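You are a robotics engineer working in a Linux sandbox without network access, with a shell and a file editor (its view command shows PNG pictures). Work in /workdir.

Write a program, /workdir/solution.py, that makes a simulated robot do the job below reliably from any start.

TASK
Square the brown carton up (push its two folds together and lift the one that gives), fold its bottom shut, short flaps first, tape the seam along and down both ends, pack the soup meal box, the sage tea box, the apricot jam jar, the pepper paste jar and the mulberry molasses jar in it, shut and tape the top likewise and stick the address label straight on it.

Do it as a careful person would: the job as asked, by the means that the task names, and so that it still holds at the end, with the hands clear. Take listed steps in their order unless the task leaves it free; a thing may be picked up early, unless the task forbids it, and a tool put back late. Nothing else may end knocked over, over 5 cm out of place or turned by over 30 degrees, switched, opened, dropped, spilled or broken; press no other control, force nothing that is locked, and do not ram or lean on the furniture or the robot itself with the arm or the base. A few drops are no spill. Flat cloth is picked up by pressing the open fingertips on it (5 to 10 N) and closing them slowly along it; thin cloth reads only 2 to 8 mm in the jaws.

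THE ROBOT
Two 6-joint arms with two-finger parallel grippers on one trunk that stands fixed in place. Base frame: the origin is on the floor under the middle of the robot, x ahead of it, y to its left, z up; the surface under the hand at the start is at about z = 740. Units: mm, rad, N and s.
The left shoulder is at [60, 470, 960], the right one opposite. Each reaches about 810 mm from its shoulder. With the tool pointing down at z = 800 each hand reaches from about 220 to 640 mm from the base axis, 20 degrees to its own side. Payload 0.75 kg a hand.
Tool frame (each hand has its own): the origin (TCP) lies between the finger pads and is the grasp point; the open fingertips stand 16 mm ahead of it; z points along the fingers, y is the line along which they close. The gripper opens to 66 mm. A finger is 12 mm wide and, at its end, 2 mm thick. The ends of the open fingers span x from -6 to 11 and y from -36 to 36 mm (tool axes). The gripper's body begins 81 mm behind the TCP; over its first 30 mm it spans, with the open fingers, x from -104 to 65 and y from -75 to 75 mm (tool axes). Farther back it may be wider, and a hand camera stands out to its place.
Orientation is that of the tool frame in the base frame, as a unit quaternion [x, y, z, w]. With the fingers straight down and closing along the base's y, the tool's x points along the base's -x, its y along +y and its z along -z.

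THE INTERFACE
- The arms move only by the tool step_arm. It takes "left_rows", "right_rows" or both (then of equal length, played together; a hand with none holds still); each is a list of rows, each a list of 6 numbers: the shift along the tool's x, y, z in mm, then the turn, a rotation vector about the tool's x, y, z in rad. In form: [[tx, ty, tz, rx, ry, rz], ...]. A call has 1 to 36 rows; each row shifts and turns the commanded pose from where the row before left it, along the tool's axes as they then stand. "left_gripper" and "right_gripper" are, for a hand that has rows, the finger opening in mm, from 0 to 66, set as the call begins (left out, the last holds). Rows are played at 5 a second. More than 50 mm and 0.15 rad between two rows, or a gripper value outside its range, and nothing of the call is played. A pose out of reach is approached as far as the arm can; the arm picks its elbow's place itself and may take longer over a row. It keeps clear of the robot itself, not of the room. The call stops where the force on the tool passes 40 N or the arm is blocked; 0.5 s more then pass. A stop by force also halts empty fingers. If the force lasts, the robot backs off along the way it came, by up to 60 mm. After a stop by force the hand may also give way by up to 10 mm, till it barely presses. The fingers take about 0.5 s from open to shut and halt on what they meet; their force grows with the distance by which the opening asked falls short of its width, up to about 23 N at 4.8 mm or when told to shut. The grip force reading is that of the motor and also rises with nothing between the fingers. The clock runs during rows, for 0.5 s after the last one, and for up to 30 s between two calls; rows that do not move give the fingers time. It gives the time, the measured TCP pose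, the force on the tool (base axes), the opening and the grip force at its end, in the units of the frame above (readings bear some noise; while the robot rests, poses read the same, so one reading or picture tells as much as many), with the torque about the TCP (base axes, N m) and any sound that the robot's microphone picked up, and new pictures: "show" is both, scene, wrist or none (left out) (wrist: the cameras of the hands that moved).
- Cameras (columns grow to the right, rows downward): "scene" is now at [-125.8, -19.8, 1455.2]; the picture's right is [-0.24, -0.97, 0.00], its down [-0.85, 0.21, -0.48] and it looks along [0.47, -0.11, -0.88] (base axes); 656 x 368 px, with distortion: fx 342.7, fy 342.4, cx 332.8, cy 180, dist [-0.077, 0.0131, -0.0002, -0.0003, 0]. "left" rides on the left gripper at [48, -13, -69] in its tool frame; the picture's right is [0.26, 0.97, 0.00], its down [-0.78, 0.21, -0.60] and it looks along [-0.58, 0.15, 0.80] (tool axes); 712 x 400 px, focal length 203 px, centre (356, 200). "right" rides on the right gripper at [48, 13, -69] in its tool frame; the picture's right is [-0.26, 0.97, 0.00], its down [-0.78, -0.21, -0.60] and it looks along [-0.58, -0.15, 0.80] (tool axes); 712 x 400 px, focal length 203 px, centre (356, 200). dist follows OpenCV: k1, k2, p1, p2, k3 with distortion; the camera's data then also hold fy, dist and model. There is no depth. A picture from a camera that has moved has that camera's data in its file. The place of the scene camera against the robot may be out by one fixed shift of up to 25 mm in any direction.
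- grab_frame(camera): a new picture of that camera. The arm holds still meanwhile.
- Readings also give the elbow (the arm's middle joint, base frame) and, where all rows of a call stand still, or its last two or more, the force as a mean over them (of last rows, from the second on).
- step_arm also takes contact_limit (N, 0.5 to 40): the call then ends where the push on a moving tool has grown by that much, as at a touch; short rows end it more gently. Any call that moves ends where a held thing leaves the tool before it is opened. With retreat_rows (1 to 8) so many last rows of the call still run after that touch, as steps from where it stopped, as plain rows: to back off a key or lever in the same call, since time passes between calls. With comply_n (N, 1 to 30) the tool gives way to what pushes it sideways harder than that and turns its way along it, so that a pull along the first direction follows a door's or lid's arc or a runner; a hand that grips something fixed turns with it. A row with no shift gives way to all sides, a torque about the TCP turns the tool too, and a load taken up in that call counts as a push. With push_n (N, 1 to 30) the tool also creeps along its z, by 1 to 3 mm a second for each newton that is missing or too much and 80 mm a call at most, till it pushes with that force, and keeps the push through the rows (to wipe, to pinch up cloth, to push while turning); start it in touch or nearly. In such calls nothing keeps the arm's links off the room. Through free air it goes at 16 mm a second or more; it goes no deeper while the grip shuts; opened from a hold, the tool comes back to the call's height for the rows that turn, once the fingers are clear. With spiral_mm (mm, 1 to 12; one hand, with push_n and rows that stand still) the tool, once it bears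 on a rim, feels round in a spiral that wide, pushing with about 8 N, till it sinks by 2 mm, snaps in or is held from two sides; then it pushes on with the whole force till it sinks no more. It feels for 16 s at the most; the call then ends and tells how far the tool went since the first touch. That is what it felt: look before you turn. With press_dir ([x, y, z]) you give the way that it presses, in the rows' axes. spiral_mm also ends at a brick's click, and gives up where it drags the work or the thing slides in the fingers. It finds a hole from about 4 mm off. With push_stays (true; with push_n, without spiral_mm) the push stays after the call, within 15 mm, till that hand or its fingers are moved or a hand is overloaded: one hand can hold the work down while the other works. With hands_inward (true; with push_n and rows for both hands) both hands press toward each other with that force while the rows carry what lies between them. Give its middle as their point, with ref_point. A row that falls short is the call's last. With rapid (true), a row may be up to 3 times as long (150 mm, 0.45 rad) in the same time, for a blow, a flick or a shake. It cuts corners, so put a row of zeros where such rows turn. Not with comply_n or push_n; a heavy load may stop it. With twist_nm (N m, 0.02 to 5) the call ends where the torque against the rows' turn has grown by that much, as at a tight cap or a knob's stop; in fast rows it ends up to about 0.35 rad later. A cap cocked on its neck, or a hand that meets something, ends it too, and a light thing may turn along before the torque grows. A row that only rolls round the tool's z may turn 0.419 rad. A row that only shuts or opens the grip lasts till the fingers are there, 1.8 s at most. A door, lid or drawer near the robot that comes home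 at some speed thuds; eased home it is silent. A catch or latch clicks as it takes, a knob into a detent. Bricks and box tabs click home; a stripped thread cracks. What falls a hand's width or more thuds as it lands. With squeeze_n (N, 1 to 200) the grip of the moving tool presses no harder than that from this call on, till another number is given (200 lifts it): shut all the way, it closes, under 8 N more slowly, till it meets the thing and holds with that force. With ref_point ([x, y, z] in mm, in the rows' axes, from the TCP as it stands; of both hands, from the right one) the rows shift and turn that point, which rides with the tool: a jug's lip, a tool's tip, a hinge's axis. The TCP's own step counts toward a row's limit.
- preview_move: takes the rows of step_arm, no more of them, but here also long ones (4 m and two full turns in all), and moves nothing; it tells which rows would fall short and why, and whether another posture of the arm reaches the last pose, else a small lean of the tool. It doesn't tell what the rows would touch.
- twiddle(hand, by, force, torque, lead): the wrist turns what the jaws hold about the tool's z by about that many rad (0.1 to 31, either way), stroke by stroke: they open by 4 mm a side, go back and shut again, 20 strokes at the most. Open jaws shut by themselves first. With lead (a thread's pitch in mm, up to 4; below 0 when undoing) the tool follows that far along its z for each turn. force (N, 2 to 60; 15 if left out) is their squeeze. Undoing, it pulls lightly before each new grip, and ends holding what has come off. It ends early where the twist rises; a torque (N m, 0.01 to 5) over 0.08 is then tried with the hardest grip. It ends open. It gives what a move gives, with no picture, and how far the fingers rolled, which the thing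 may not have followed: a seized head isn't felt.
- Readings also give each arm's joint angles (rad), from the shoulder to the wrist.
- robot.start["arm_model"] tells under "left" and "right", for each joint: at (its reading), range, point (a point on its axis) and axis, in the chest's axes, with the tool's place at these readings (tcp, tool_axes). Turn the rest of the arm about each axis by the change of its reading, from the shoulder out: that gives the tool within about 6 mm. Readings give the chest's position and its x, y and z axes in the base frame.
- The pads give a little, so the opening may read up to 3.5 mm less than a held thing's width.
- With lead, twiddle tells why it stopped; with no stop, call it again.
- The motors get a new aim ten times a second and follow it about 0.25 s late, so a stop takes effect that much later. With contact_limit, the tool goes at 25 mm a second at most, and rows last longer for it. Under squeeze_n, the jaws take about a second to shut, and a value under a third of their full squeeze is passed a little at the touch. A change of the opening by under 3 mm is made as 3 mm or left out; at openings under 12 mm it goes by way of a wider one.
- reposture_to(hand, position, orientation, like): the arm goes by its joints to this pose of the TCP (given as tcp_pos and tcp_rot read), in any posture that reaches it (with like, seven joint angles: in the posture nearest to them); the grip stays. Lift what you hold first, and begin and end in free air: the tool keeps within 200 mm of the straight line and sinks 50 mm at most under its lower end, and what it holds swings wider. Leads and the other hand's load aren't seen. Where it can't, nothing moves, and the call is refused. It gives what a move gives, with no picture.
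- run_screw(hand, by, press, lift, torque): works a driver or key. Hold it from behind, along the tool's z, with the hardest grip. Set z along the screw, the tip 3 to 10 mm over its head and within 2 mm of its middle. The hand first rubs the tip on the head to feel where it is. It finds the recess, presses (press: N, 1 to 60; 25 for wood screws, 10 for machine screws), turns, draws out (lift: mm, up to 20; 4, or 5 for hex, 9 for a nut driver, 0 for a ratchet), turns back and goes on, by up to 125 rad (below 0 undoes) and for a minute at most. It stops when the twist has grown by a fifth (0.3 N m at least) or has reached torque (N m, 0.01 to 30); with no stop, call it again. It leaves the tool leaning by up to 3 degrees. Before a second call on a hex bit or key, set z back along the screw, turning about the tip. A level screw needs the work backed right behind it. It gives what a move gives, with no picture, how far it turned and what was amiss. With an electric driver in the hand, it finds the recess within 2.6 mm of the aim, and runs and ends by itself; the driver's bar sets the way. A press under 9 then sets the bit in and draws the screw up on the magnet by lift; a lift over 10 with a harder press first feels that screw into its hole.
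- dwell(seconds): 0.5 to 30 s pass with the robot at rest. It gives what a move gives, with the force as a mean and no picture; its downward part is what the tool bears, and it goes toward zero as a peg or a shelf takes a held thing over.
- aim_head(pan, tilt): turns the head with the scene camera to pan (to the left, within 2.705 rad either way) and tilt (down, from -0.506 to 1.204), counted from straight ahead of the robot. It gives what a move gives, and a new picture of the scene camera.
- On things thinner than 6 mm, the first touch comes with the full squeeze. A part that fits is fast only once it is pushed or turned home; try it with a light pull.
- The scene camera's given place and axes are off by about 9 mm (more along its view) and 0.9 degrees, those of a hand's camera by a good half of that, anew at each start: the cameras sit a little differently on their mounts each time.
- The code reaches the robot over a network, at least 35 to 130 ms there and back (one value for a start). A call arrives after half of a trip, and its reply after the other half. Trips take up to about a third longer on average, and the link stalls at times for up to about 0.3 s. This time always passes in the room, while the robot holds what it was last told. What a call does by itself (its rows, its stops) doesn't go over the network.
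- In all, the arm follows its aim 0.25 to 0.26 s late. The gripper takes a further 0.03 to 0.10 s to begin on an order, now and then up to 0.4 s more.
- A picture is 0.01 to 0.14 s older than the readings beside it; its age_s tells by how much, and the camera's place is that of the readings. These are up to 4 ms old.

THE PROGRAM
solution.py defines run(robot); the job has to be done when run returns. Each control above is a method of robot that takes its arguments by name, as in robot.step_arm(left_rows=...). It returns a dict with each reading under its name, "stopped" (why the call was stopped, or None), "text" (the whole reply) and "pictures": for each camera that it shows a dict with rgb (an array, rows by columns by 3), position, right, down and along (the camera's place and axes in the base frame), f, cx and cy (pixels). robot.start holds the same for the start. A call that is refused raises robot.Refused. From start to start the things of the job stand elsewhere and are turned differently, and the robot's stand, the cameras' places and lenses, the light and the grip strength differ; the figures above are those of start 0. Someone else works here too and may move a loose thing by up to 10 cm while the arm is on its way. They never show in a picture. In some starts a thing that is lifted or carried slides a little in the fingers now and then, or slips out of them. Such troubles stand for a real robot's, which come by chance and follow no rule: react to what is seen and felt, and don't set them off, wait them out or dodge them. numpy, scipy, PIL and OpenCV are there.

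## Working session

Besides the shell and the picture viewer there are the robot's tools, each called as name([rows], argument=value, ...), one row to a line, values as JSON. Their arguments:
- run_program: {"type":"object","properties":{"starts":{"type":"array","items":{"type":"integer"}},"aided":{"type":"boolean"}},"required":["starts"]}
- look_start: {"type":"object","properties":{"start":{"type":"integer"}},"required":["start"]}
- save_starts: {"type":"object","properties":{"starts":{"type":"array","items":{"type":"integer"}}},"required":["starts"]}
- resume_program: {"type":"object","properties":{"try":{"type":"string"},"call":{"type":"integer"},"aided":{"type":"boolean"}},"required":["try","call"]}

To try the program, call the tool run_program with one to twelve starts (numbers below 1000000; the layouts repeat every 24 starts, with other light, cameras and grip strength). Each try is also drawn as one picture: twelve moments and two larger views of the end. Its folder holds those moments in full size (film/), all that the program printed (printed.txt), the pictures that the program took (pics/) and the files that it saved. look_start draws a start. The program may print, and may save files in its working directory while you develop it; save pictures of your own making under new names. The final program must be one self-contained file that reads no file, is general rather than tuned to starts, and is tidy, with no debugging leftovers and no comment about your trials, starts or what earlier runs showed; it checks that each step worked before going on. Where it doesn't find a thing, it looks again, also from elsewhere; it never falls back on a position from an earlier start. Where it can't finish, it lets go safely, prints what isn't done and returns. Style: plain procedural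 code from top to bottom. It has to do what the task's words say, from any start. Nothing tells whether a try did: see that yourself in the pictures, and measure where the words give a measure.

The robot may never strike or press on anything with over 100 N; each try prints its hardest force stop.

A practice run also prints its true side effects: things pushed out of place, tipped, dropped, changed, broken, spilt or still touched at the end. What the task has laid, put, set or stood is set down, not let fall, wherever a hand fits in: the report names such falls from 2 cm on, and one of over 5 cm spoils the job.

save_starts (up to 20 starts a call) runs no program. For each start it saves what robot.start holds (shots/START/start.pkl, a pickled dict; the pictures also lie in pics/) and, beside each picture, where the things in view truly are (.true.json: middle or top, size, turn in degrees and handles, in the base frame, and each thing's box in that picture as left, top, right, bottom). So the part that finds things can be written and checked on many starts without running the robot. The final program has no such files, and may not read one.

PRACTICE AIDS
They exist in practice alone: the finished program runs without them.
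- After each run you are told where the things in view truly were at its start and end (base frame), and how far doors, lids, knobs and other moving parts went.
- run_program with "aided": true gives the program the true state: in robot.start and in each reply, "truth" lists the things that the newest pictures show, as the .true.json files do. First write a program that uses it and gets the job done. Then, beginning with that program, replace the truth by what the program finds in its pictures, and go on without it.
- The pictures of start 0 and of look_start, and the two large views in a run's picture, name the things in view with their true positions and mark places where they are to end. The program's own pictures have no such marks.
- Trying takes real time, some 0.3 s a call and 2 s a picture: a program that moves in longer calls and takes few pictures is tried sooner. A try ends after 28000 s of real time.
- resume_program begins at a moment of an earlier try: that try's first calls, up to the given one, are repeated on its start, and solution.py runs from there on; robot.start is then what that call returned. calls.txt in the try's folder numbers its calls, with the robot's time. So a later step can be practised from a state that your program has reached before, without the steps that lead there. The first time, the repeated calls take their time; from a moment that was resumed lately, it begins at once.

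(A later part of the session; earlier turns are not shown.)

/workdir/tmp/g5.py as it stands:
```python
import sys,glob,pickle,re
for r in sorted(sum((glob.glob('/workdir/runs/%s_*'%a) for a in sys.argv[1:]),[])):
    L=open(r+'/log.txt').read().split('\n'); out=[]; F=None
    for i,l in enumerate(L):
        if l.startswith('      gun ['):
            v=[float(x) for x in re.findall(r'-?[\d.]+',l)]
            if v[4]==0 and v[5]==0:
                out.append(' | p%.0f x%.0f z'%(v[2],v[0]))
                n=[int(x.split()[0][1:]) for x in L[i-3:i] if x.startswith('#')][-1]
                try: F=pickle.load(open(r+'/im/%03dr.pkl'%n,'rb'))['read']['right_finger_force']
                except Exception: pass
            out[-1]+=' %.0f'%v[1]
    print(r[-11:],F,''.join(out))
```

```bash
cd /workdir && python3 tmp/v.py 150_start33 2 1 0 712 0 400 412 415 422 426; sed -n 53,223p runs/150_start33/log.txt | grep "set_down.set_grip\|pick_up.set_grip\|review" | cut -c1-150; cat tmp/v.py; cat lg; head -c 2500 runs/150_start33/printed.txt
```

```text
#58 pick_up.set_grip l[351 123 789] F[ 2 -2  8] w51
#66 set_down.set_grip l[579 486 787] F[-4 -1  1] w62
#69 review_goods.look C[445, -75, 742] y-90 t0
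#71 pick_up.set_grip l[424  97 866] F[-6  7  0] w66
#77 pick_up.set_grip l[422  99 765] F[1 0 6] w52
#82 set_down.set_grip l[478 490 766] F[ 1 -1  1] w62
#85 review_goods.look C[445, -75, 742] y-90 t0
#87 pick_up.set_grip l[341 241 890] F[-2  2  1] w66
#93 pick_up.set_grip l[344 240 790] F[ 1 -1  6] w51
#98 set_down.set_grip l[377 488 790] F[ 3  0 -1] w62
#101 review_goods.look C[445, -75, 742] y-90 t0
#103 pick_up.set_grip l[481 488 865] F[-4  0  0] w66
#109 pick_up.set_grip l[481 492 765] F[-1  0  4] w52
#114 set_down.set_grip l[478 487 762] F[-2  1  2] w62
#117 review_goods.look C[445, -75, 742] y-90 t0
#119 pick_up.set_grip l[487 288 890] F[-5  3  0] w66
#125 pick_up.set_grip l[490 287 790] F[-1  2  4] w51
#130 set_down.set_grip l[578 414 785] F[-5  1  2] w62
#133 review_goods.look C[445, -75, 742] y-90 t0
#135 pick_up.set_grip l[454 214 865] F[-3  1  1] w66
#141 pick_up.set_grip l[454 212 765] F[ 3 -1  6] w48
#146 set_down.set_grip l[478 385 762] F[ 0 -1  2] w62
#149 review_goods.look C[445, -75, 742] y-90 t0
import sys; sys.path.insert(0,'/workdir/dev')
from harness import *
# v.py run cols scale x0 x1 y0 y1 n n n
a=sys.argv; cols,sc=int(a[2]),float(a[3]); x0,x1,y0,y1=map(int,a[4:8]); ims=[]
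for n in a[8:]:
    k=int(n.rstrip('slr')); f=min(pics(a[1]+'*','*'+('s' if n.isdigit() else n[-1])),key=lambda f:abs(int(os.path.basename(f)[:-5])-k)); n=os.path.basename(f)[:-4]; im=cv2.imread(f)
    im=im[y0:y1,x0:x1].copy() if f[-5]=='s' else cv2.resize(im,(x1-x0,y1-y0),interpolation=cv2.INTER_AREA)
    cv2.putText(im,n,(2,10),0,0.35,(255,255,255)); ims.append(im)
sheet(ims,cols,sc)
#!/bin/bash
# lg run [from-mark [to-mark]]: part of a run's log, lags joined to their lines
f=$(ls -d /workdir/runs/$1*|head -1)/log.txt
if [ -z "$2" ]; then cat $f; else sed -n "/== $2/,/== ${3:-zzzz}/p" $f; fi | sed -z 's/\n      lag/ lag/g; s/  */ /g; s/\[ /[/g; s/STOP stopped in row/STOP/g; s/ (\(left\|right\) hand): the force on the tool changed by as[a-z ]*/ touch /g; s/\n#[0-9]* [a-z_.<>]*look C/ => C/g' | grep -v "look$\|travel.swing\|set_grip\|settle" | sed 's/^\(#[0-9]*\) [a-z_]*\./\1 /' | sed "s/ [blr]W[0-9]*//g" | cut -c1-${W:-190}
#215 fold_short_flaps.both l[ 317 -113  934] F[-1  3  1] w25 r[ 321 -278  936] F[-2 -1  2] w25 STOP stopped in row 4 (right hand): the held thing left the tool; the comma
#454 shift_good.set_down l[484 490 792] F[-1  0  3] w49 STOP stopped in row 3 (left hand): the force on the tool passed its limit a
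FAILED pack Trouble('the soup meal box cannot be packed') [('pack', 73)]
get_ready 3 calibrate 48 survey 49 clear_goods 149 square_up 191 stand_bottom_up 203 fold_shut 241 tape 360 turn_over 378 stand_top_up 390 spread_flaps 412 failed 532
```

run_program(starts=[35])

```text
start 35: the program ran to its end; ended at 1404 s after 654 calls; force stops 0; side effects: none; picture: runs/151_start35/film.png
truly, at the start (base frame, mm): brown carton middle [320.0, -176.0, 742.0], turned -88.0 degrees; soup meal box middle [420.0, 26.0, 754.0], turned -98.0 degrees; brown carton inside top [276.0, -177.0, 818.0], turned -88.0 degrees; sage tea box middle [310.0, 174.0, 753.0], turned 0.0 degrees; apricot jam jar middle [442.0, 292.0, 770.0], turned 111.0 degrees; pepper paste jar middle [297.0, 272.0, 770.0], turned -96.0 degrees; mulberry molasses jar middle [291.0, 52.0, 770.0], turned -47.0 degrees; address label middle [541.0, 67.0, 815.0], turned -92.0 degrees; brown carton left bottom flap middle [234.0, -143.0, 748.0], turned to 0.0 degrees (shut 90.0, open 0.0); brown carton left wall middle [319.0, -140.0, 748.0], turned to 2.0 degrees (shut 90.0, open 0.0); brown carton front bottom flap middle [232.0, -178.0, 742.0], turned to 0.0 degrees (shut 90.0, open 0.0); brown carton left top flap middle [404.0, -138.0, 748.0], turned to 0.0 degrees (shut 90.0, open 0.0); brown carton front top flap middle [409.0, -173.0, 742.0], turned to 0.0 degrees (shut 90.0, open 0.0); brown carton back bottom flap middle [237.0, -328.0, 751.0], turned to 0.0 degrees (shut 90.0, open 0.0); brown carton back wall middle [325.0, -325.0, 751.0], turned to 178.0 degrees (shut 90.0, open 0.0); label feeder middle [567.0, 66.0, 777.0], turned -92.0 degrees
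truly, at the end (base frame, mm): brown carton middle [433.0, -176.0, 792.0], turned -89.0 degrees; address label middle [389.0, -169.0, 845.0], turned -179.0 degrees; red tape gun middle [435.0, -496.0, 769.0], turned 9.0 degrees; brown carton right top flap middle [357.0, -250.0, 839.0], turned to 90.0 degrees (shut 90.0, open 0.0); brown carton right wall middle [357.0, -289.0, 792.0], turned to 89.9 degrees (shut 90.0, open 0.0); brown carton back top flap middle [318.0, -177.0, 843.0], turned to 90.3 degrees (shut 90.0, open 0.0)
truly, parts that move: brown carton left bottom flap turns from 90 (shut) to 0 (open) degrees: 0 at the start, 0 to 104.9 on the way, 89.7 at the end; brown carton left wall turns from 90 (shut) to 0 (open) degrees: 2 at the start, 2 to 135.1 on the way, 89.9 at the end; brown carton front bottom flap turns from 90 (shut) to 0 (open) degrees: 0 at the start, 0 to 90.3 on the way, 90 at the end; brown carton left top flap turns from 90 (shut) to 0 (open) degrees: 0 at the start, -104.5 to 109.1 on the way, 90 at the end; brown carton front top flap turns from 90 (shut) to 0 (open) degrees: 0 at the start, -96.9 to 90.3 on the way, 90.3 at the end; brown carton back bottom flap turns from 90 (shut) to 0 (open) degrees: 0 at the start, -16 to 90.3 on the way, 90 at the end; brown carton back wall turns from 90 (shut) to 0 (open) degrees: 178 at the start, 45 to 178 on the way, 90.1 at the end; brown carton back top flap turns from 90 (shut) to 0 (open) degrees: 0 at the start, -96.3 to 90.3 on the way, 90.3 at the end
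The carton is taped at both ends, packed and labelled.
```

View /workdir/tmp/m.png

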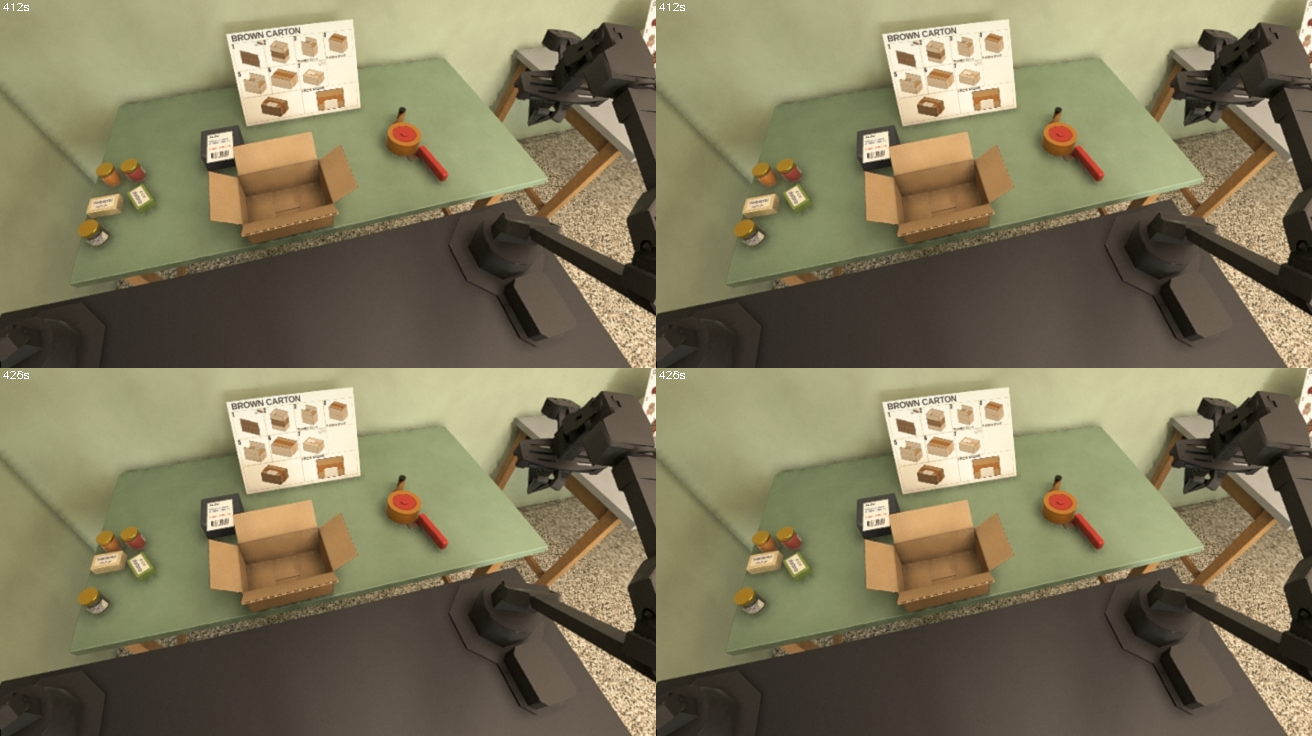

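View /workdir/runs/151_start35/film.png

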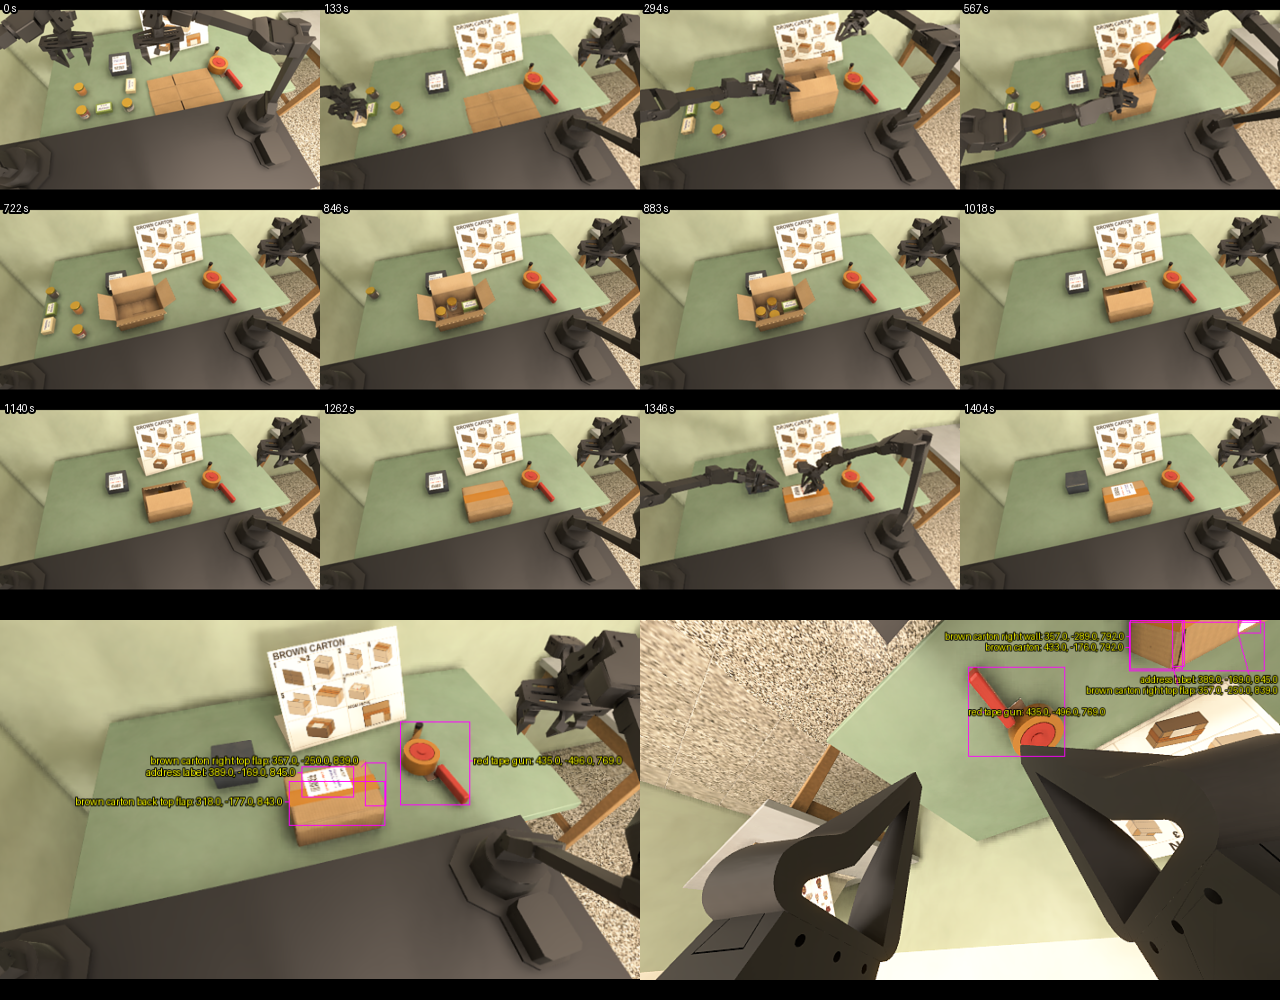

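```bash
cd /workdir && cp solution.py tmp/solution_v1.py && python3 tmp/v.py 150_start33 2 1 0 712 0 400 415l 422l 434l 443l; sed -n 744,868p runs/150_start33/log.txt | grep -v "lag\|travel.swing" | cut -c1-130 | head -30; cat tmp/t5.py
```

```text
#459 review_goods.look C[423, -26, 792] y-89 t90 rT-52
#462 pick_up.set_grip l[582 412 890] F[-3 -1  1] w66
#463 pick_up.look
#464 pick_up.look C[423, -26, 792] y-89 t90 lT-52 lW90 rT-52
#465 shift_good.pick_up l[577 412 836] F[ 2 -1  2] w66
#466 shift_good.pick_up l[577 412 827] F[-1  0  1] w66
#467 shift_good.pick_up l[578 412 790] F[1 0 2] w66
#468 pick_up.set_grip l[578 412 790] F[-6  0  3] w51
#469 shift_good.carry l[581 412 820] F[-10   1  -1] w51
#470 shift_good.set_down l[580 412 814] F[0 0 1] w51
#471 shift_good.set_down l[580 412 805] F[1 0 2] w51
#472 shift_good.set_down l[580 412 790] F[1 1 6] w51
#473 set_down.set_grip l[578 413 785] F[-2  0  2] w62
#474 shift_good.set_down l[581 414 862] F[ 0 -1 -4] w62
#476 review_goods.look C[423, -26, 792] y-89 t90 rT-52
#479 pick_up.set_grip l[581 412 890] F[-10   1  -1] w66
#480 pick_up.look
#481 pick_up.look C[423, -26, 792] y-89 t90 lT-52 lW90 rT-52
#482 shift_good.pick_up l[578 412 834] F[1 0 2] w66
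#483 shift_good.pick_up l[579 412 828] F[1 0 2] w66
#484 shift_good.pick_up l[579 412 790] F[1 0 2] w66
#485 pick_up.set_grip l[579 413 790] F[ 2 -1  7] w51
#486 shift_good.carry l[579 413 819] F[ 6 -2 -2] w51
#487 shift_good.set_down l[578 413 814] F[1 0 0] w51
#488 set_down.settle l[579 412 812] F[-9  1  0] w51
#489 set_down.settle l[581 413 815] F[ 2  0 -5] w51
#490 shift_good.set_down l[579 413 805] F[1 0 1] w51
#491 shift_good.set_down l[579 413 790] F[0 0 6] w51
#492 set_down.set_grip l[578 413 786] F[-2  0  2] w62
#493 shift_good.set_down l[580 413 861] F[ 0  1 -4] w62
import sys,glob; sys.path.insert(0,'/workdir/dev')
from harness import *
D.log=open('/dev/null','w')
f,name=sys.argv[1],[n for n in GOODS if sys.argv[2] in n][0]
v=load(f); state.table_front=200; was=vec(*state.things[name].middle[:2],state.things[name].yaw)
print(state.gains,was,C(name),T(name)['yaw'])
places,rgb=plan(v,TABLE+18,was[:2],(140,140))
mk=lambda c:np.uint8(np.dstack([255*shows(rgb,c)]*3))[::-1,::-1]
im=np.uint8(np.clip(v.shot.rgb[:,:,::-1],0,255))
_b=m.best_place
def b(*a):
    r=_b(*a); print('best',r); return r
m.best_place=b
_f=m.fit
def ft(*a):
    r=_f(*a); print('fit',r); return r
m.fit=ft
print(find_good(v,name,was,other_things(name)))
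big=lambda a:cv2.resize(a,None,fx=2,fy=2,interpolation=cv2.INTER_NEAREST)
row=np.hstack([big(a) for a in (np.uint8(np.clip(rgb[::-1,::-1,::-1],0,255)),mk(CREAM),mk(WHITE),mk(SAGE))])
sheet([im,row],1)
for p in ((70,70),(70,50),(70,90),(62,70),(78,70)):
    c=rgb[p]; t=c.sum(); print(p,c,np.round([(c[0]-c[1])/(t+20)*100,(c[2]-c[1])/(t+20)*100,t],1))
```

View /workdir/tmp/m.png

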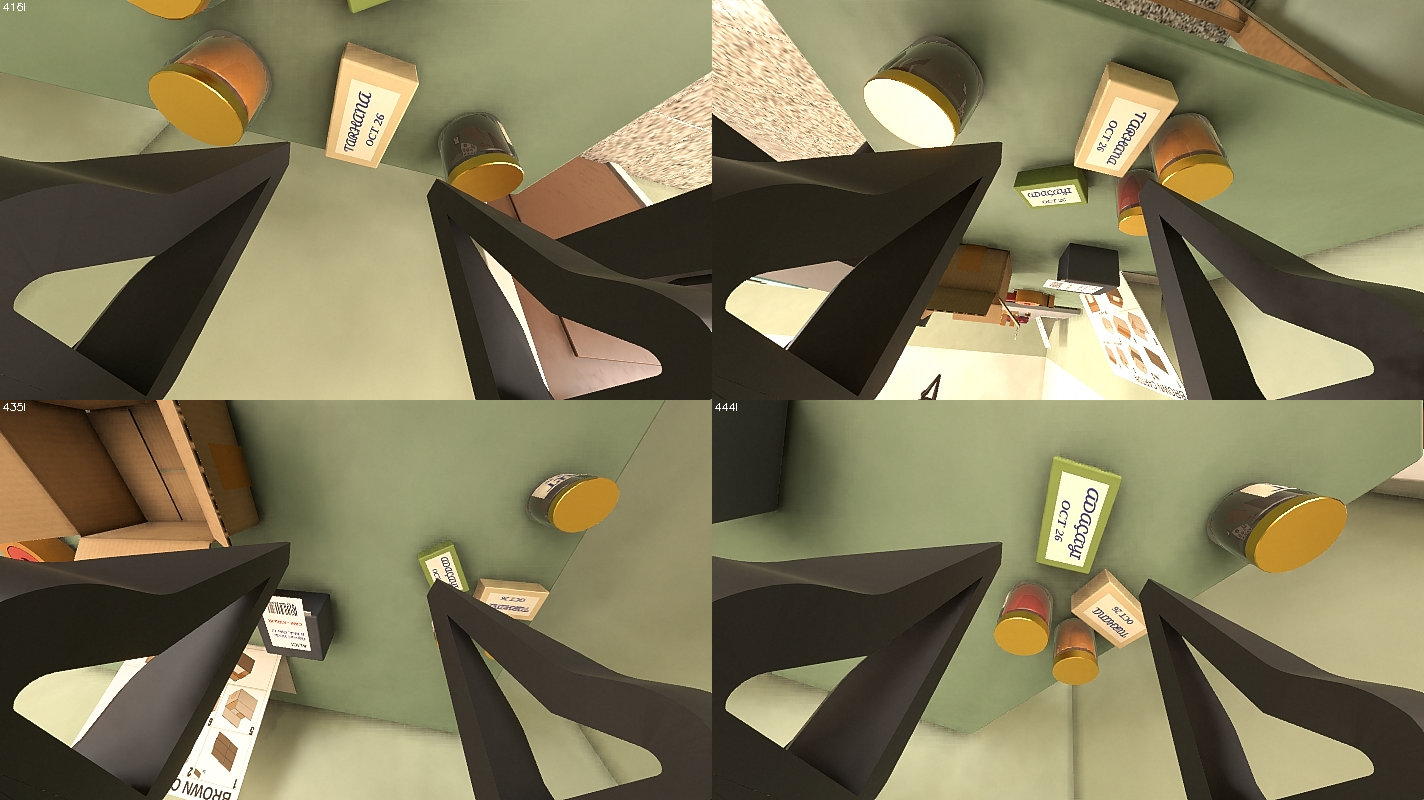

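```bash
cd /workdir && ls runs/150_start33/im | grep "^4[1-4]" | grep png | tr '\n' ' '; for p in 423l 426s 428s 435l 439l; do echo $p; python3 tmp/t5.py runs/150_start33/im/$p.png soup 2>&1 | head -4; done;  python3 tmp/t5.py runs/150_start33/im/423l.png soup | tail -5
```

```text
412s.png 416l.png 423l.png 426s.png 427s.png 428s.png 429s.png 430s.png 431s.png 432s.png 435l.png 439l.png 444l.png 423l
{'scene': array([0.9, 1. , 1.1], dtype=float32), 'left': array([0.8, 1. , 1. ], dtype=float32), 'right': array([0.8, 1. , 1. ], dtype=float32)} [479.1 489.2  -0.2] [519. 485. 754.] 179.0
best (array([361.1, 445.2,   0. ]), np.float32(0.46418604))
fit (array([361.1, 445.2,   0. ]), np.float64(0.0))
None
426s
{'scene': array([0.9, 1. , 1.1], dtype=float32), 'left': array([0.8, 1. , 1. ], dtype=float32), 'right': array([0.8, 1. , 1. ], dtype=float32)} [479.1 489.2  -0.2] [519. 485. 754.] 179.0
best (array([497.1, 493.2,   0. ]), np.float32(0.8090909))
fit (array([511.1, 487.6,  -1.3]), np.float64(0.8666666666666667))
[511.1 487.6  -1.3]
428s
{'scene': array([0.9, 1. , 1.1], dtype=float32), 'left': array([0.8, 1. , 1. ], dtype=float32), 'right': array([0.8, 1. , 1. ], dtype=float32)} [479.1 489.2  -0.2] [519. 485. 754.] 179.0
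best (array([515.1, 491.2,   0. ]), np.float32(0.830592))
fit (array([508.2, 485. ,  -2.1]), np.float64(0.8666666666666667))
[508.2 485.   -2.1]
435l
{'scene': array([0.9, 1. , 1.1], dtype=float32), 'left': array([0.8, 1. , 1. ], dtype=float32), 'right': array([0.8, 1. , 1. ], dtype=float32)} [479.1 489.2  -0.2] [519. 485. 754.] 179.0
best (array([509.1, 493.2, -20. ]), np.float32(0.75484604))
fit (array([506.3, 491.8, -20.8]), np.float64(0.5961538461538461))
[506.3 491.8 -20.8]
439l
{'scene': array([0.9, 1. , 1.1], dtype=float32), 'left': array([0.8, 1. , 1. ], dtype=float32), 'right': array([0.8, 1. , 1. ], dtype=float32)} [479.1 489.2  -0.2] [519. 485. 754.] 179.0
best (array([521.1, 479.2, -50. ]), np.float32(0.6959276))
fit (array([523.1, 476.5, -39. ]), np.float64(0.2608695652173913))
None
(70, 70) [115.3 139.7 104.6] [ -6.4  -9.2 359.6]
(70, 50) [110.2 134.2 100.4] [ -6.6  -9.3 344.8]
(70, 90) [108.1 133.1  98.2] [ -7.   -9.7 339.4]
(62, 70) [125.8 153.  116. ] [ -6.6  -8.9 394.9]
(78, 70) [179.3 193.  138.5] [ -2.6 -10.3 510.9]
```

View /workdir/tmp/m.png

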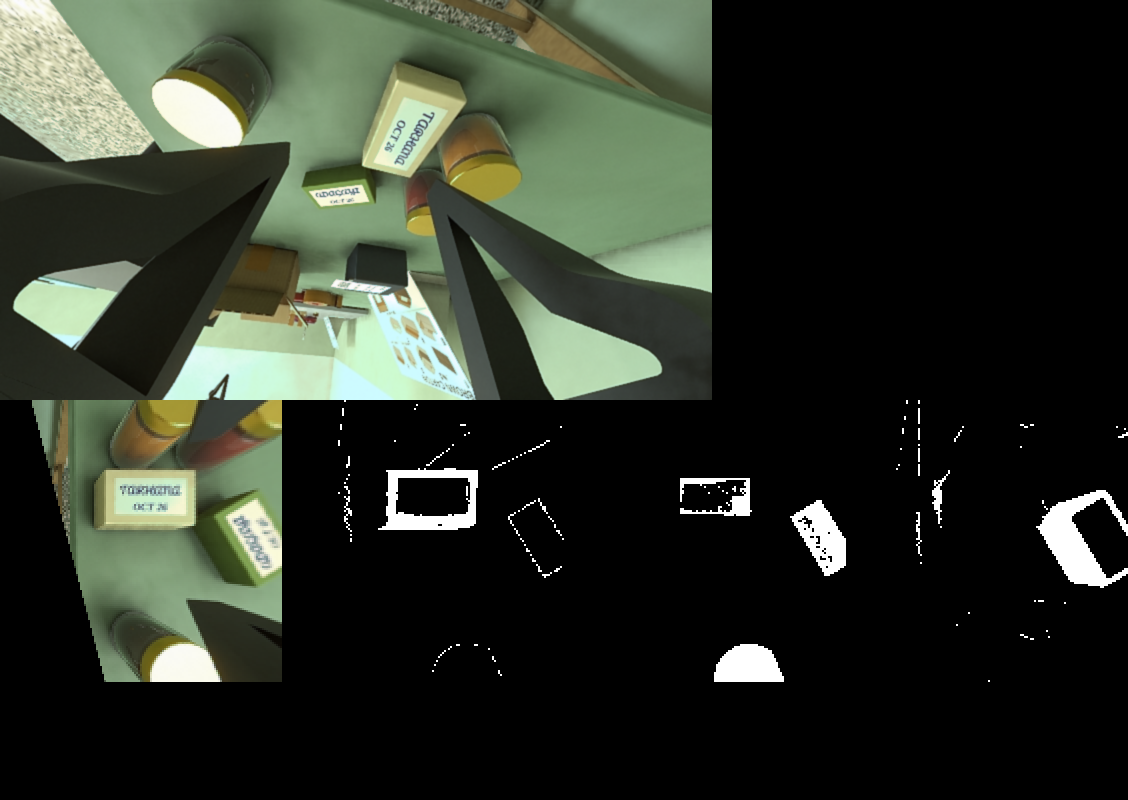

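```bash
cd /workdir && grep -l "left the tool" runs/1[2-5]*/log.txt | while read f; do grep "left the tool" $f | grep -v "fold_short\|spread_flaps\|bend_long" | cut -c1-110 | sed "s|^|${f:5:14} |"; done; echo; grep -n -B12 -A6 "take_gun.*left the tool\|put_gun_back.*left the tool" runs/149_start33/log.txt runs/150_start34/log.txt | cut -c20-190 | grep -v lag; python3 tmp/g5.py 149_start33 150_start33 150_start34
```

```text
126_start2/log #163 fold_shut.leave_short_flap r[ 344 -320  957] F[0 0 1] w40 STOP stopped in row 7 (left hand): the held thi
149_start33/lo #510 tape.take_gun r[ 378 -482 1205] F[ 1 -1  1] w0 heard: thud STOP stopped in row 17 (right hand): the held 
150_start34/lo #541 tape.put_gun_back r[ 438 -578  922] F[-3  0 -2] w0 STOP stopped in row 26 (right hand): the held thing le

g.txt-825-#503 take_gun.look C[428, -182, 792] y-90 t90 bT50 bW90 fT49 lT87 lW89 rT87 rW89
g.txt-826-#504 tape.take_gun r[ 389 -485  807] F[-5  0  2] w66
g.txt-828-#505 tape.take_gun r[ 398 -484  768] F[-3  0  4] w66
g.txt-830-#506 tape.take_gun r[ 400 -483  768] F[-4  0  2] w22
g.txt-832-#507 tape.take_gun r[ 629 -443 1001] F[-11   0  -8] w22
g.txt-833-#508 tape.take_gun r[ 648 -436  998] F[-12  -1  -8] w22
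g.txt-835-#509 take_gun.set_grip r[ 649 -436  999] F[-10   0  -7] w22
g.txt:837:#510 tape.take_gun r[ 378 -482 1205] F[ 1 -1  1] w0 heard: thud STOP stopped in row 17 (right hand): the held thing left the tool; the comm
g.txt-839-#511 measure_gun.look
g.txt-840-#512 measure_gun.look C[428, -181, 792] y-91 t90 rT87
g.txt-841-      gun [-8.   4.7 21.1  1.   0.   0. ] 0.01
g.txt-842-FAILED tape Trouble('the tape gun is not in the hand as it should be') [('tape', 205), ('take_gun', 45), ('measure_gun', 68)]
g.txt-843-== failed: call 512

g.txt-888-#535 tape_seam.lead_gun l[ 334 -152  861] F[ 1 -3 17] w40 r[ 328 -438  992] F[-1 -5 -8] w23
g.txt-890-#536 tape_seam.lead_gun l[ 334 -152  861] F[ 0 -2 18] w40 r[ 328 -425 1002] F[-1 -8 -6] w23 heard: snap
g.txt-892-#537 tape_seam.lead_gun l[ 334 -152  861] F[-1 -4 25] w40 r[ 335 -451 1145] F[-3  1 -9] w23
g.txt-894-#538 tape_seam.lift_off l[ 304 -112  930] F[  4 -10  -2] w40
g.txt-896-#539 travel.swing l[ 229  539 1081] F[ 3 -1  4] w40
g.txt-897-#540 tape.put_gun_back r[ 638 -543 1030] F[-12   2  -8] w22
g.txt:899:#541 tape.put_gun_back r[ 438 -578  922] F[-3  0 -2] w0 STOP stopped in row 26 (right hand): the held thing left the tool; the comm
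g.txt-901-#542 put_gun_back.set_grip r[ 438 -578  921] F[2 0 1] w66
g.txt-903-#543 tape.put_gun_back r[ 353 -590  882] F[ 5 -1 -2] w66
g.txt-905-#544 travel.swing r[ 230 -540 1081] F[-1 -2 -4] w66
```

```bash
cd /workdir && cat tmp/g5.py; ls runs/149_start33 runs/150_start34; grep "^ *gun" runs/149_start33/log.txt runs/150_start34/log.txt | cut -c1-90; sed -n '505,513p' runs/149_start33/calls.txt | cut -c1-200;  python3 tmp/v.py 150_start34 2 1 0 656 0 368 360 500 545 608
```

```text
import sys,glob,pickle,re
for r in sorted(sum((glob.glob('/workdir/runs/%s_*'%a) for a in sys.argv[1:]),[])):
    L=open(r+'/log.txt').read().split('\n'); out=[]; F=None
    for i,l in enumerate(L):
        if l.startswith('      gun ['):
            v=[float(x) for x in re.findall(r'-?[\d.]+',l)]
            if v[4]==0 and v[5]==0:
                out.append(' | p%.0f x%.0f z'%(v[2],v[0]))
                n=[int(x.split()[0][1:]) for x in L[i-3:i] if x.startswith('#')][-1]
                try: F=pickle.load(open(r+'/im/%03dr.pkl'%n,'rb'))['read']['right_finger_force']
                except Exception: pass
            out[-1]+=' %.0f'%v[1]
    print(r[-11:],F,''.join(out))
runs/149_start33:
calls.txt
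film
film.png
im
log.txt
pics
printed.txt
solution.py
st

runs/150_start34:
calls.txt
film
film.png
im
log.txt
pics
printed.txt
solution.py
st
runs/149_start33/log.txt:      gun [-9.5  5.9 19.7  0.7  0.   0. ] 0.48
runs/149_start33/log.txt:      gun [-8.7  5.7 19.2 -0.  -1.6 -2.7] 0.62
runs/149_start33/log.txt:      gun [-8.8  3.8 19.6  0.2 -2.2 -2.6] 0.70
runs/149_start33/log.txt:      gun [-9.8  8.4 18.2  0.  -7.1 -2.9] 0.43
runs/149_start33/log.txt:      gun [-8.   4.7 21.1  1.   0.   0. ] 0.01
runs/150_start34/log.txt:      gun [-6.8  3.2 19.1  0.4  0.   0. ] 0.41
runs/150_start34/log.txt:      gun [-4.5  3.  17.2 -0.2 -0.  -2.1] 0.58
runs/150_start34/log.txt:      gun [-4.3  5.5 17.  -0.3 -1.7 -0.7] 0.74
runs/150_start34/log.txt:      gun [-7.8  8.1 16.4 -0.4 -6.4 -0.7] 0.43
runs/150_start34/log.txt:      gun [-12.9   3.   21.9   0.1   0.    0. ] 0.50
runs/150_start34/log.txt:      gun [-13.2   3.4  21.5   0.3   0.4  -4.2] 0.60
runs/150_start34/log.txt:      gun [-12.8  -0.3  22.8  -0.8  -1.6  -1.9] 0.69
runs/150_start34/log.txt:      gun [-13.9   7.3  22.3   0.2  -3.3   2.2] 0.33
505 997.0 s step_arm
506 1001.8 s step_arm
507 1009.6 s step_arm
508 1010.6 s step_arm
509 1012.1 s step_arm
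510 1016.9 s step_arm
511 1018.0 s dwell
512 1018.0 s grab_frame
513 1018.3 s grab_frame
```

View /workdir/tmp/m.png

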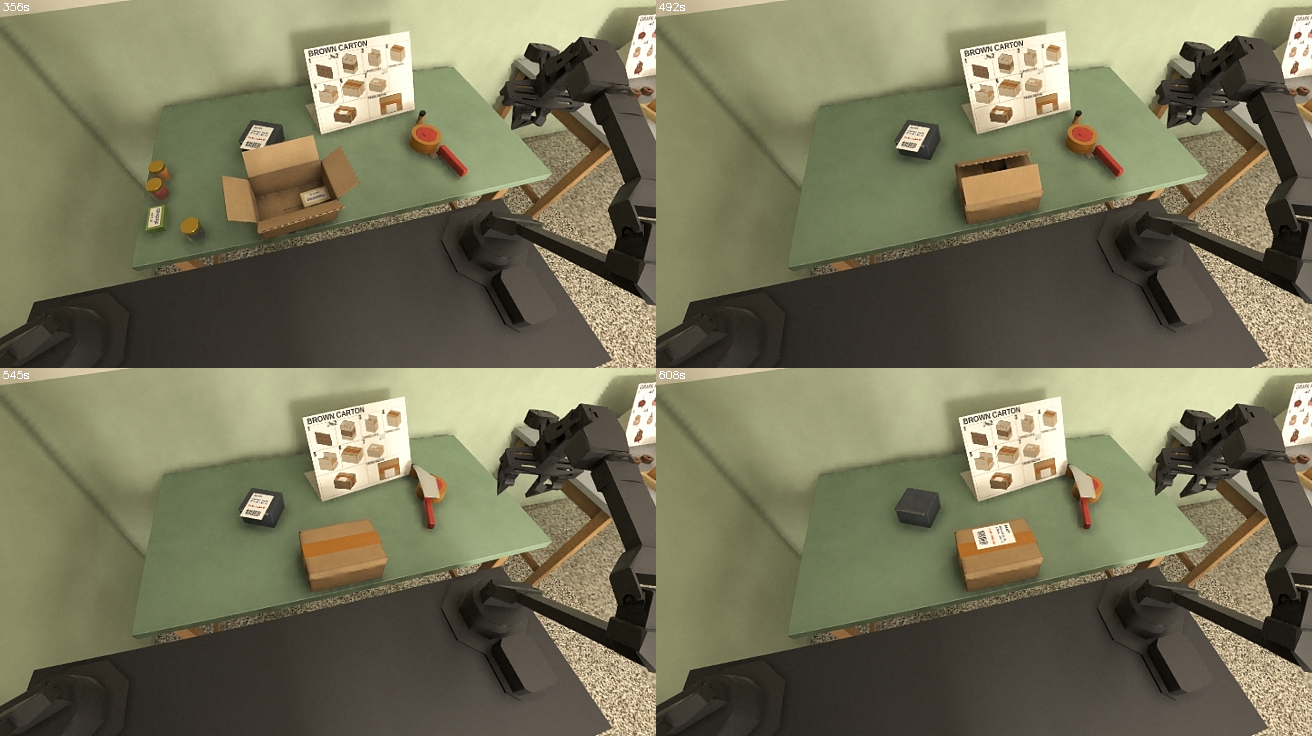

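```bash
cd /workdir && python3 tmp/g5.py 141 142 143 144 145 146 147 148 149 150; sed -n '/== fold_shut/,/== tape/p' runs/150_start34/log.txt | grep -A1 "take_gun\|put_gun" | cut -c1-120 | sed -z 's/\n      lag/ lag/g' | head -20;  tac runs/150_start34/log.txt | sed -n '/== tape/,/== fold_shut/p' | tac | grep -A1 "take_gun\|put_gun" | cut -c1-120 | sed -z 's/\n      lag/ lag/g' | tail -32 | head -14
```

```text
/141_start6 32.3  | p17 x-4 z 8 4 9 10 | p18 x-5 z 4 3 7 10
/141_start7 32.3  | p18 x-9 z 5 8 8 9 | p16 x-8 z 2 3 4 5
/141_start8 32.5  | p17 x-7 z 3 2 3 6 | p18 x-6 z 5 4 2 8
/141_start9 None 
142_start10 26.4  | p22 x-8 z 3 2 4 7 | p22 x-8 z 2 2 2 4
142_start11 32.4  | p20 x-8 z 6 5 7 9 | p20 x-9 z 7 5 4 9
142_start24 21.6  | p18 x-8 z 3 3 3 4 | p21 x-8 z 4 4 3 4
142_start25 29.5  | p19 x-7 z 6 7 7 8 | p22 x-7 z 3 2 8 12
142_start26 28.0  | p18 x-4 z 0 -0 2 3
/142_start9 32.4  | p19 x-5 z 4 5 6 9 | p20 x-6 z 5 4 6 6
143_start26 None 
144_start26 None 
145_start26 28.1  | p18 x-6 z 6 5 5 6 5 7 10 11 | p28 x5 z -2 -2 -0
145_start27 32.8  | p21 x-9 z 2 2 4 5 | p11 x7 z -1 4 7 8
145_start28 32.0  | p21 x-10 z 11 8 10 11 | p21 x-11 z 8 7 8 11
145_start29 32.2  | p21 x-10 z 0 -0 2 2 | p18 x-7 z 2 7 7 8
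146_start26 29.0  | p16 x-1 z 2 4 4 4 | p17 x-2 z 0 1 2 3
146_start30 20.8  | p18 x-7 z 4 6 7 11 | p18 x-7 z 3 2 9 11
146_start31 32.2  | p20 x-6 z 4 3 4 7 | p21 x-6 z 7 4 4 6
146_start32 33.0  | p20 x-9 z 0 0 -1 -0 | p19 x-10 z 2 2 -0 -1
146_start50 None 
49_start269 32.5  | p18 x-3 z 1 -1 1 2 | p19 x-5 z -0 -2 1 2 0 2 | p17 x-4 z 2 2 0 -1
49_start289 22.5  | p20 x-7 z 7 7 6 11 | p21 x-7 z 7 9 8 13
49_start314 23.0  | p19 x-9 z 5 4 4 9 | p18 x-6 z 5 6 5 11
149_start33 18.6  | p20 x-10 z 6 6 4 8 | p21 x-8 z 5
149_start34 22.5  | p18 x-8 z 3 2 2 7
149_start50 32.0  | p20 x-5 z -0 -1 1 0 | p20 x-6 z -2 -5 -3 -1
150_start33 25.0  | p21 x-9 z 2 1 3 5 14 | p15 x-7 z 6 4 4 5
150_start34 22.5  | p19 x-7 z 3 3 6 8 | p22 x-13 z 3 3 -0 7
#223 take_gun.set_grip r[ 345 -596  893] F[1 0 2] w66 lag [-1  0 -1]
#224 take_gun.look
#225 take_gun.look C[281, -196, 866] y-88 t90 bB52 bT1 bW90 fB52 rB87 rW89
#226 tape.take_gun r[ 370 -589  805] F[-4  1  2] w66 lag [-1  0 -2]
#227 take_gun.settle r[ 372 -590  806] F[ 0  0 -3] w66 lag [ 1 -1 -1]
#228 tape.take_gun r[ 381 -587  769] F[-5  0  2] w66 lag [0 0 1]
#229 tape.take_gun r[ 383 -587  768] F[-2  1  0] w22 lag [1 0 0]
#230 tape.take_gun r[ 613 -549 1002] F[-10   1  -6] w22
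#231 tape.take_gun r[ 634 -545 1000] F[-11   2  -8] w22 lag [ 1  0 -2]
#232 take_gun.set_grip r[ 634 -546 1000] F[-10   1  -6] w22 lag [ 1  0 -2]
#233 tape.take_gun r[ 380 -479 1202] F[ 0 -1 -7] w22 lag [0 1 2]
--
#267 tape.put_gun_back r[ 632 -544 1033] F[-11   2  -8] w22 lag [-1  2 -5]
#268 tape.put_gun_back r[ 389 -587  820] F[2 0 1] w22
#269 tape.put_gun_back r[ 382 -589  769] F[ 0 -1  4] w22 lag [ 1 -1  1]
#270 put_gun_back.set_grip r[ 381 -587  768] F[ 2 -1  1] w66 lag [-1  1  0]
#271 tape.put_gun_back r[ 351 -594  885] F[ 0  1 -4] w66 lag [ 0 -1  1]
--
#494 take_gun.set_grip r[ 347 -592  892] F[1 0 3] w66 lag [-1  1 -1]
#495 take_gun.look
#227 take_gun.settle r[ 372 -590  806] F[ 0  0 -3] w66 lag [ 1 -1 -1]
#228 tape.take_gun r[ 381 -587  769] F[-5  0  2] w66 lag [0 0 1]
#229 tape.take_gun r[ 383 -587  768] F[-2  1  0] w22 lag [1 0 0]
#230 tape.take_gun r[ 613 -549 1002] F[-10   1  -6] w22
#231 tape.take_gun r[ 634 -545 1000] F[-11   2  -8] w22 lag [ 1  0 -2]
#232 take_gun.set_grip r[ 634 -546 1000] F[-10   1  -6] w22 lag [ 1  0 -2]
#233 tape.take_gun r[ 380 -479 1202] F[ 0 -1 -7] w22 lag [0 1 2]
--
#267 tape.put_gun_back r[ 632 -544 1033] F[-11   2  -8] w22 lag [-1  2 -5]
#268 tape.put_gun_back r[ 389 -587  820] F[2 0 1] w22
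#269 tape.put_gun_back r[ 382 -589  769] F[ 0 -1  4] w22 lag [ 1 -1  1]
#270 put_gun_back.set_grip r[ 381 -587  768] F[ 2 -1  1] w66 lag [-1  1  0]
#271 tape.put_gun_back r[ 351 -594  885] F[ 0  1 -4] w66 lag [ 0 -1  1]
--
```

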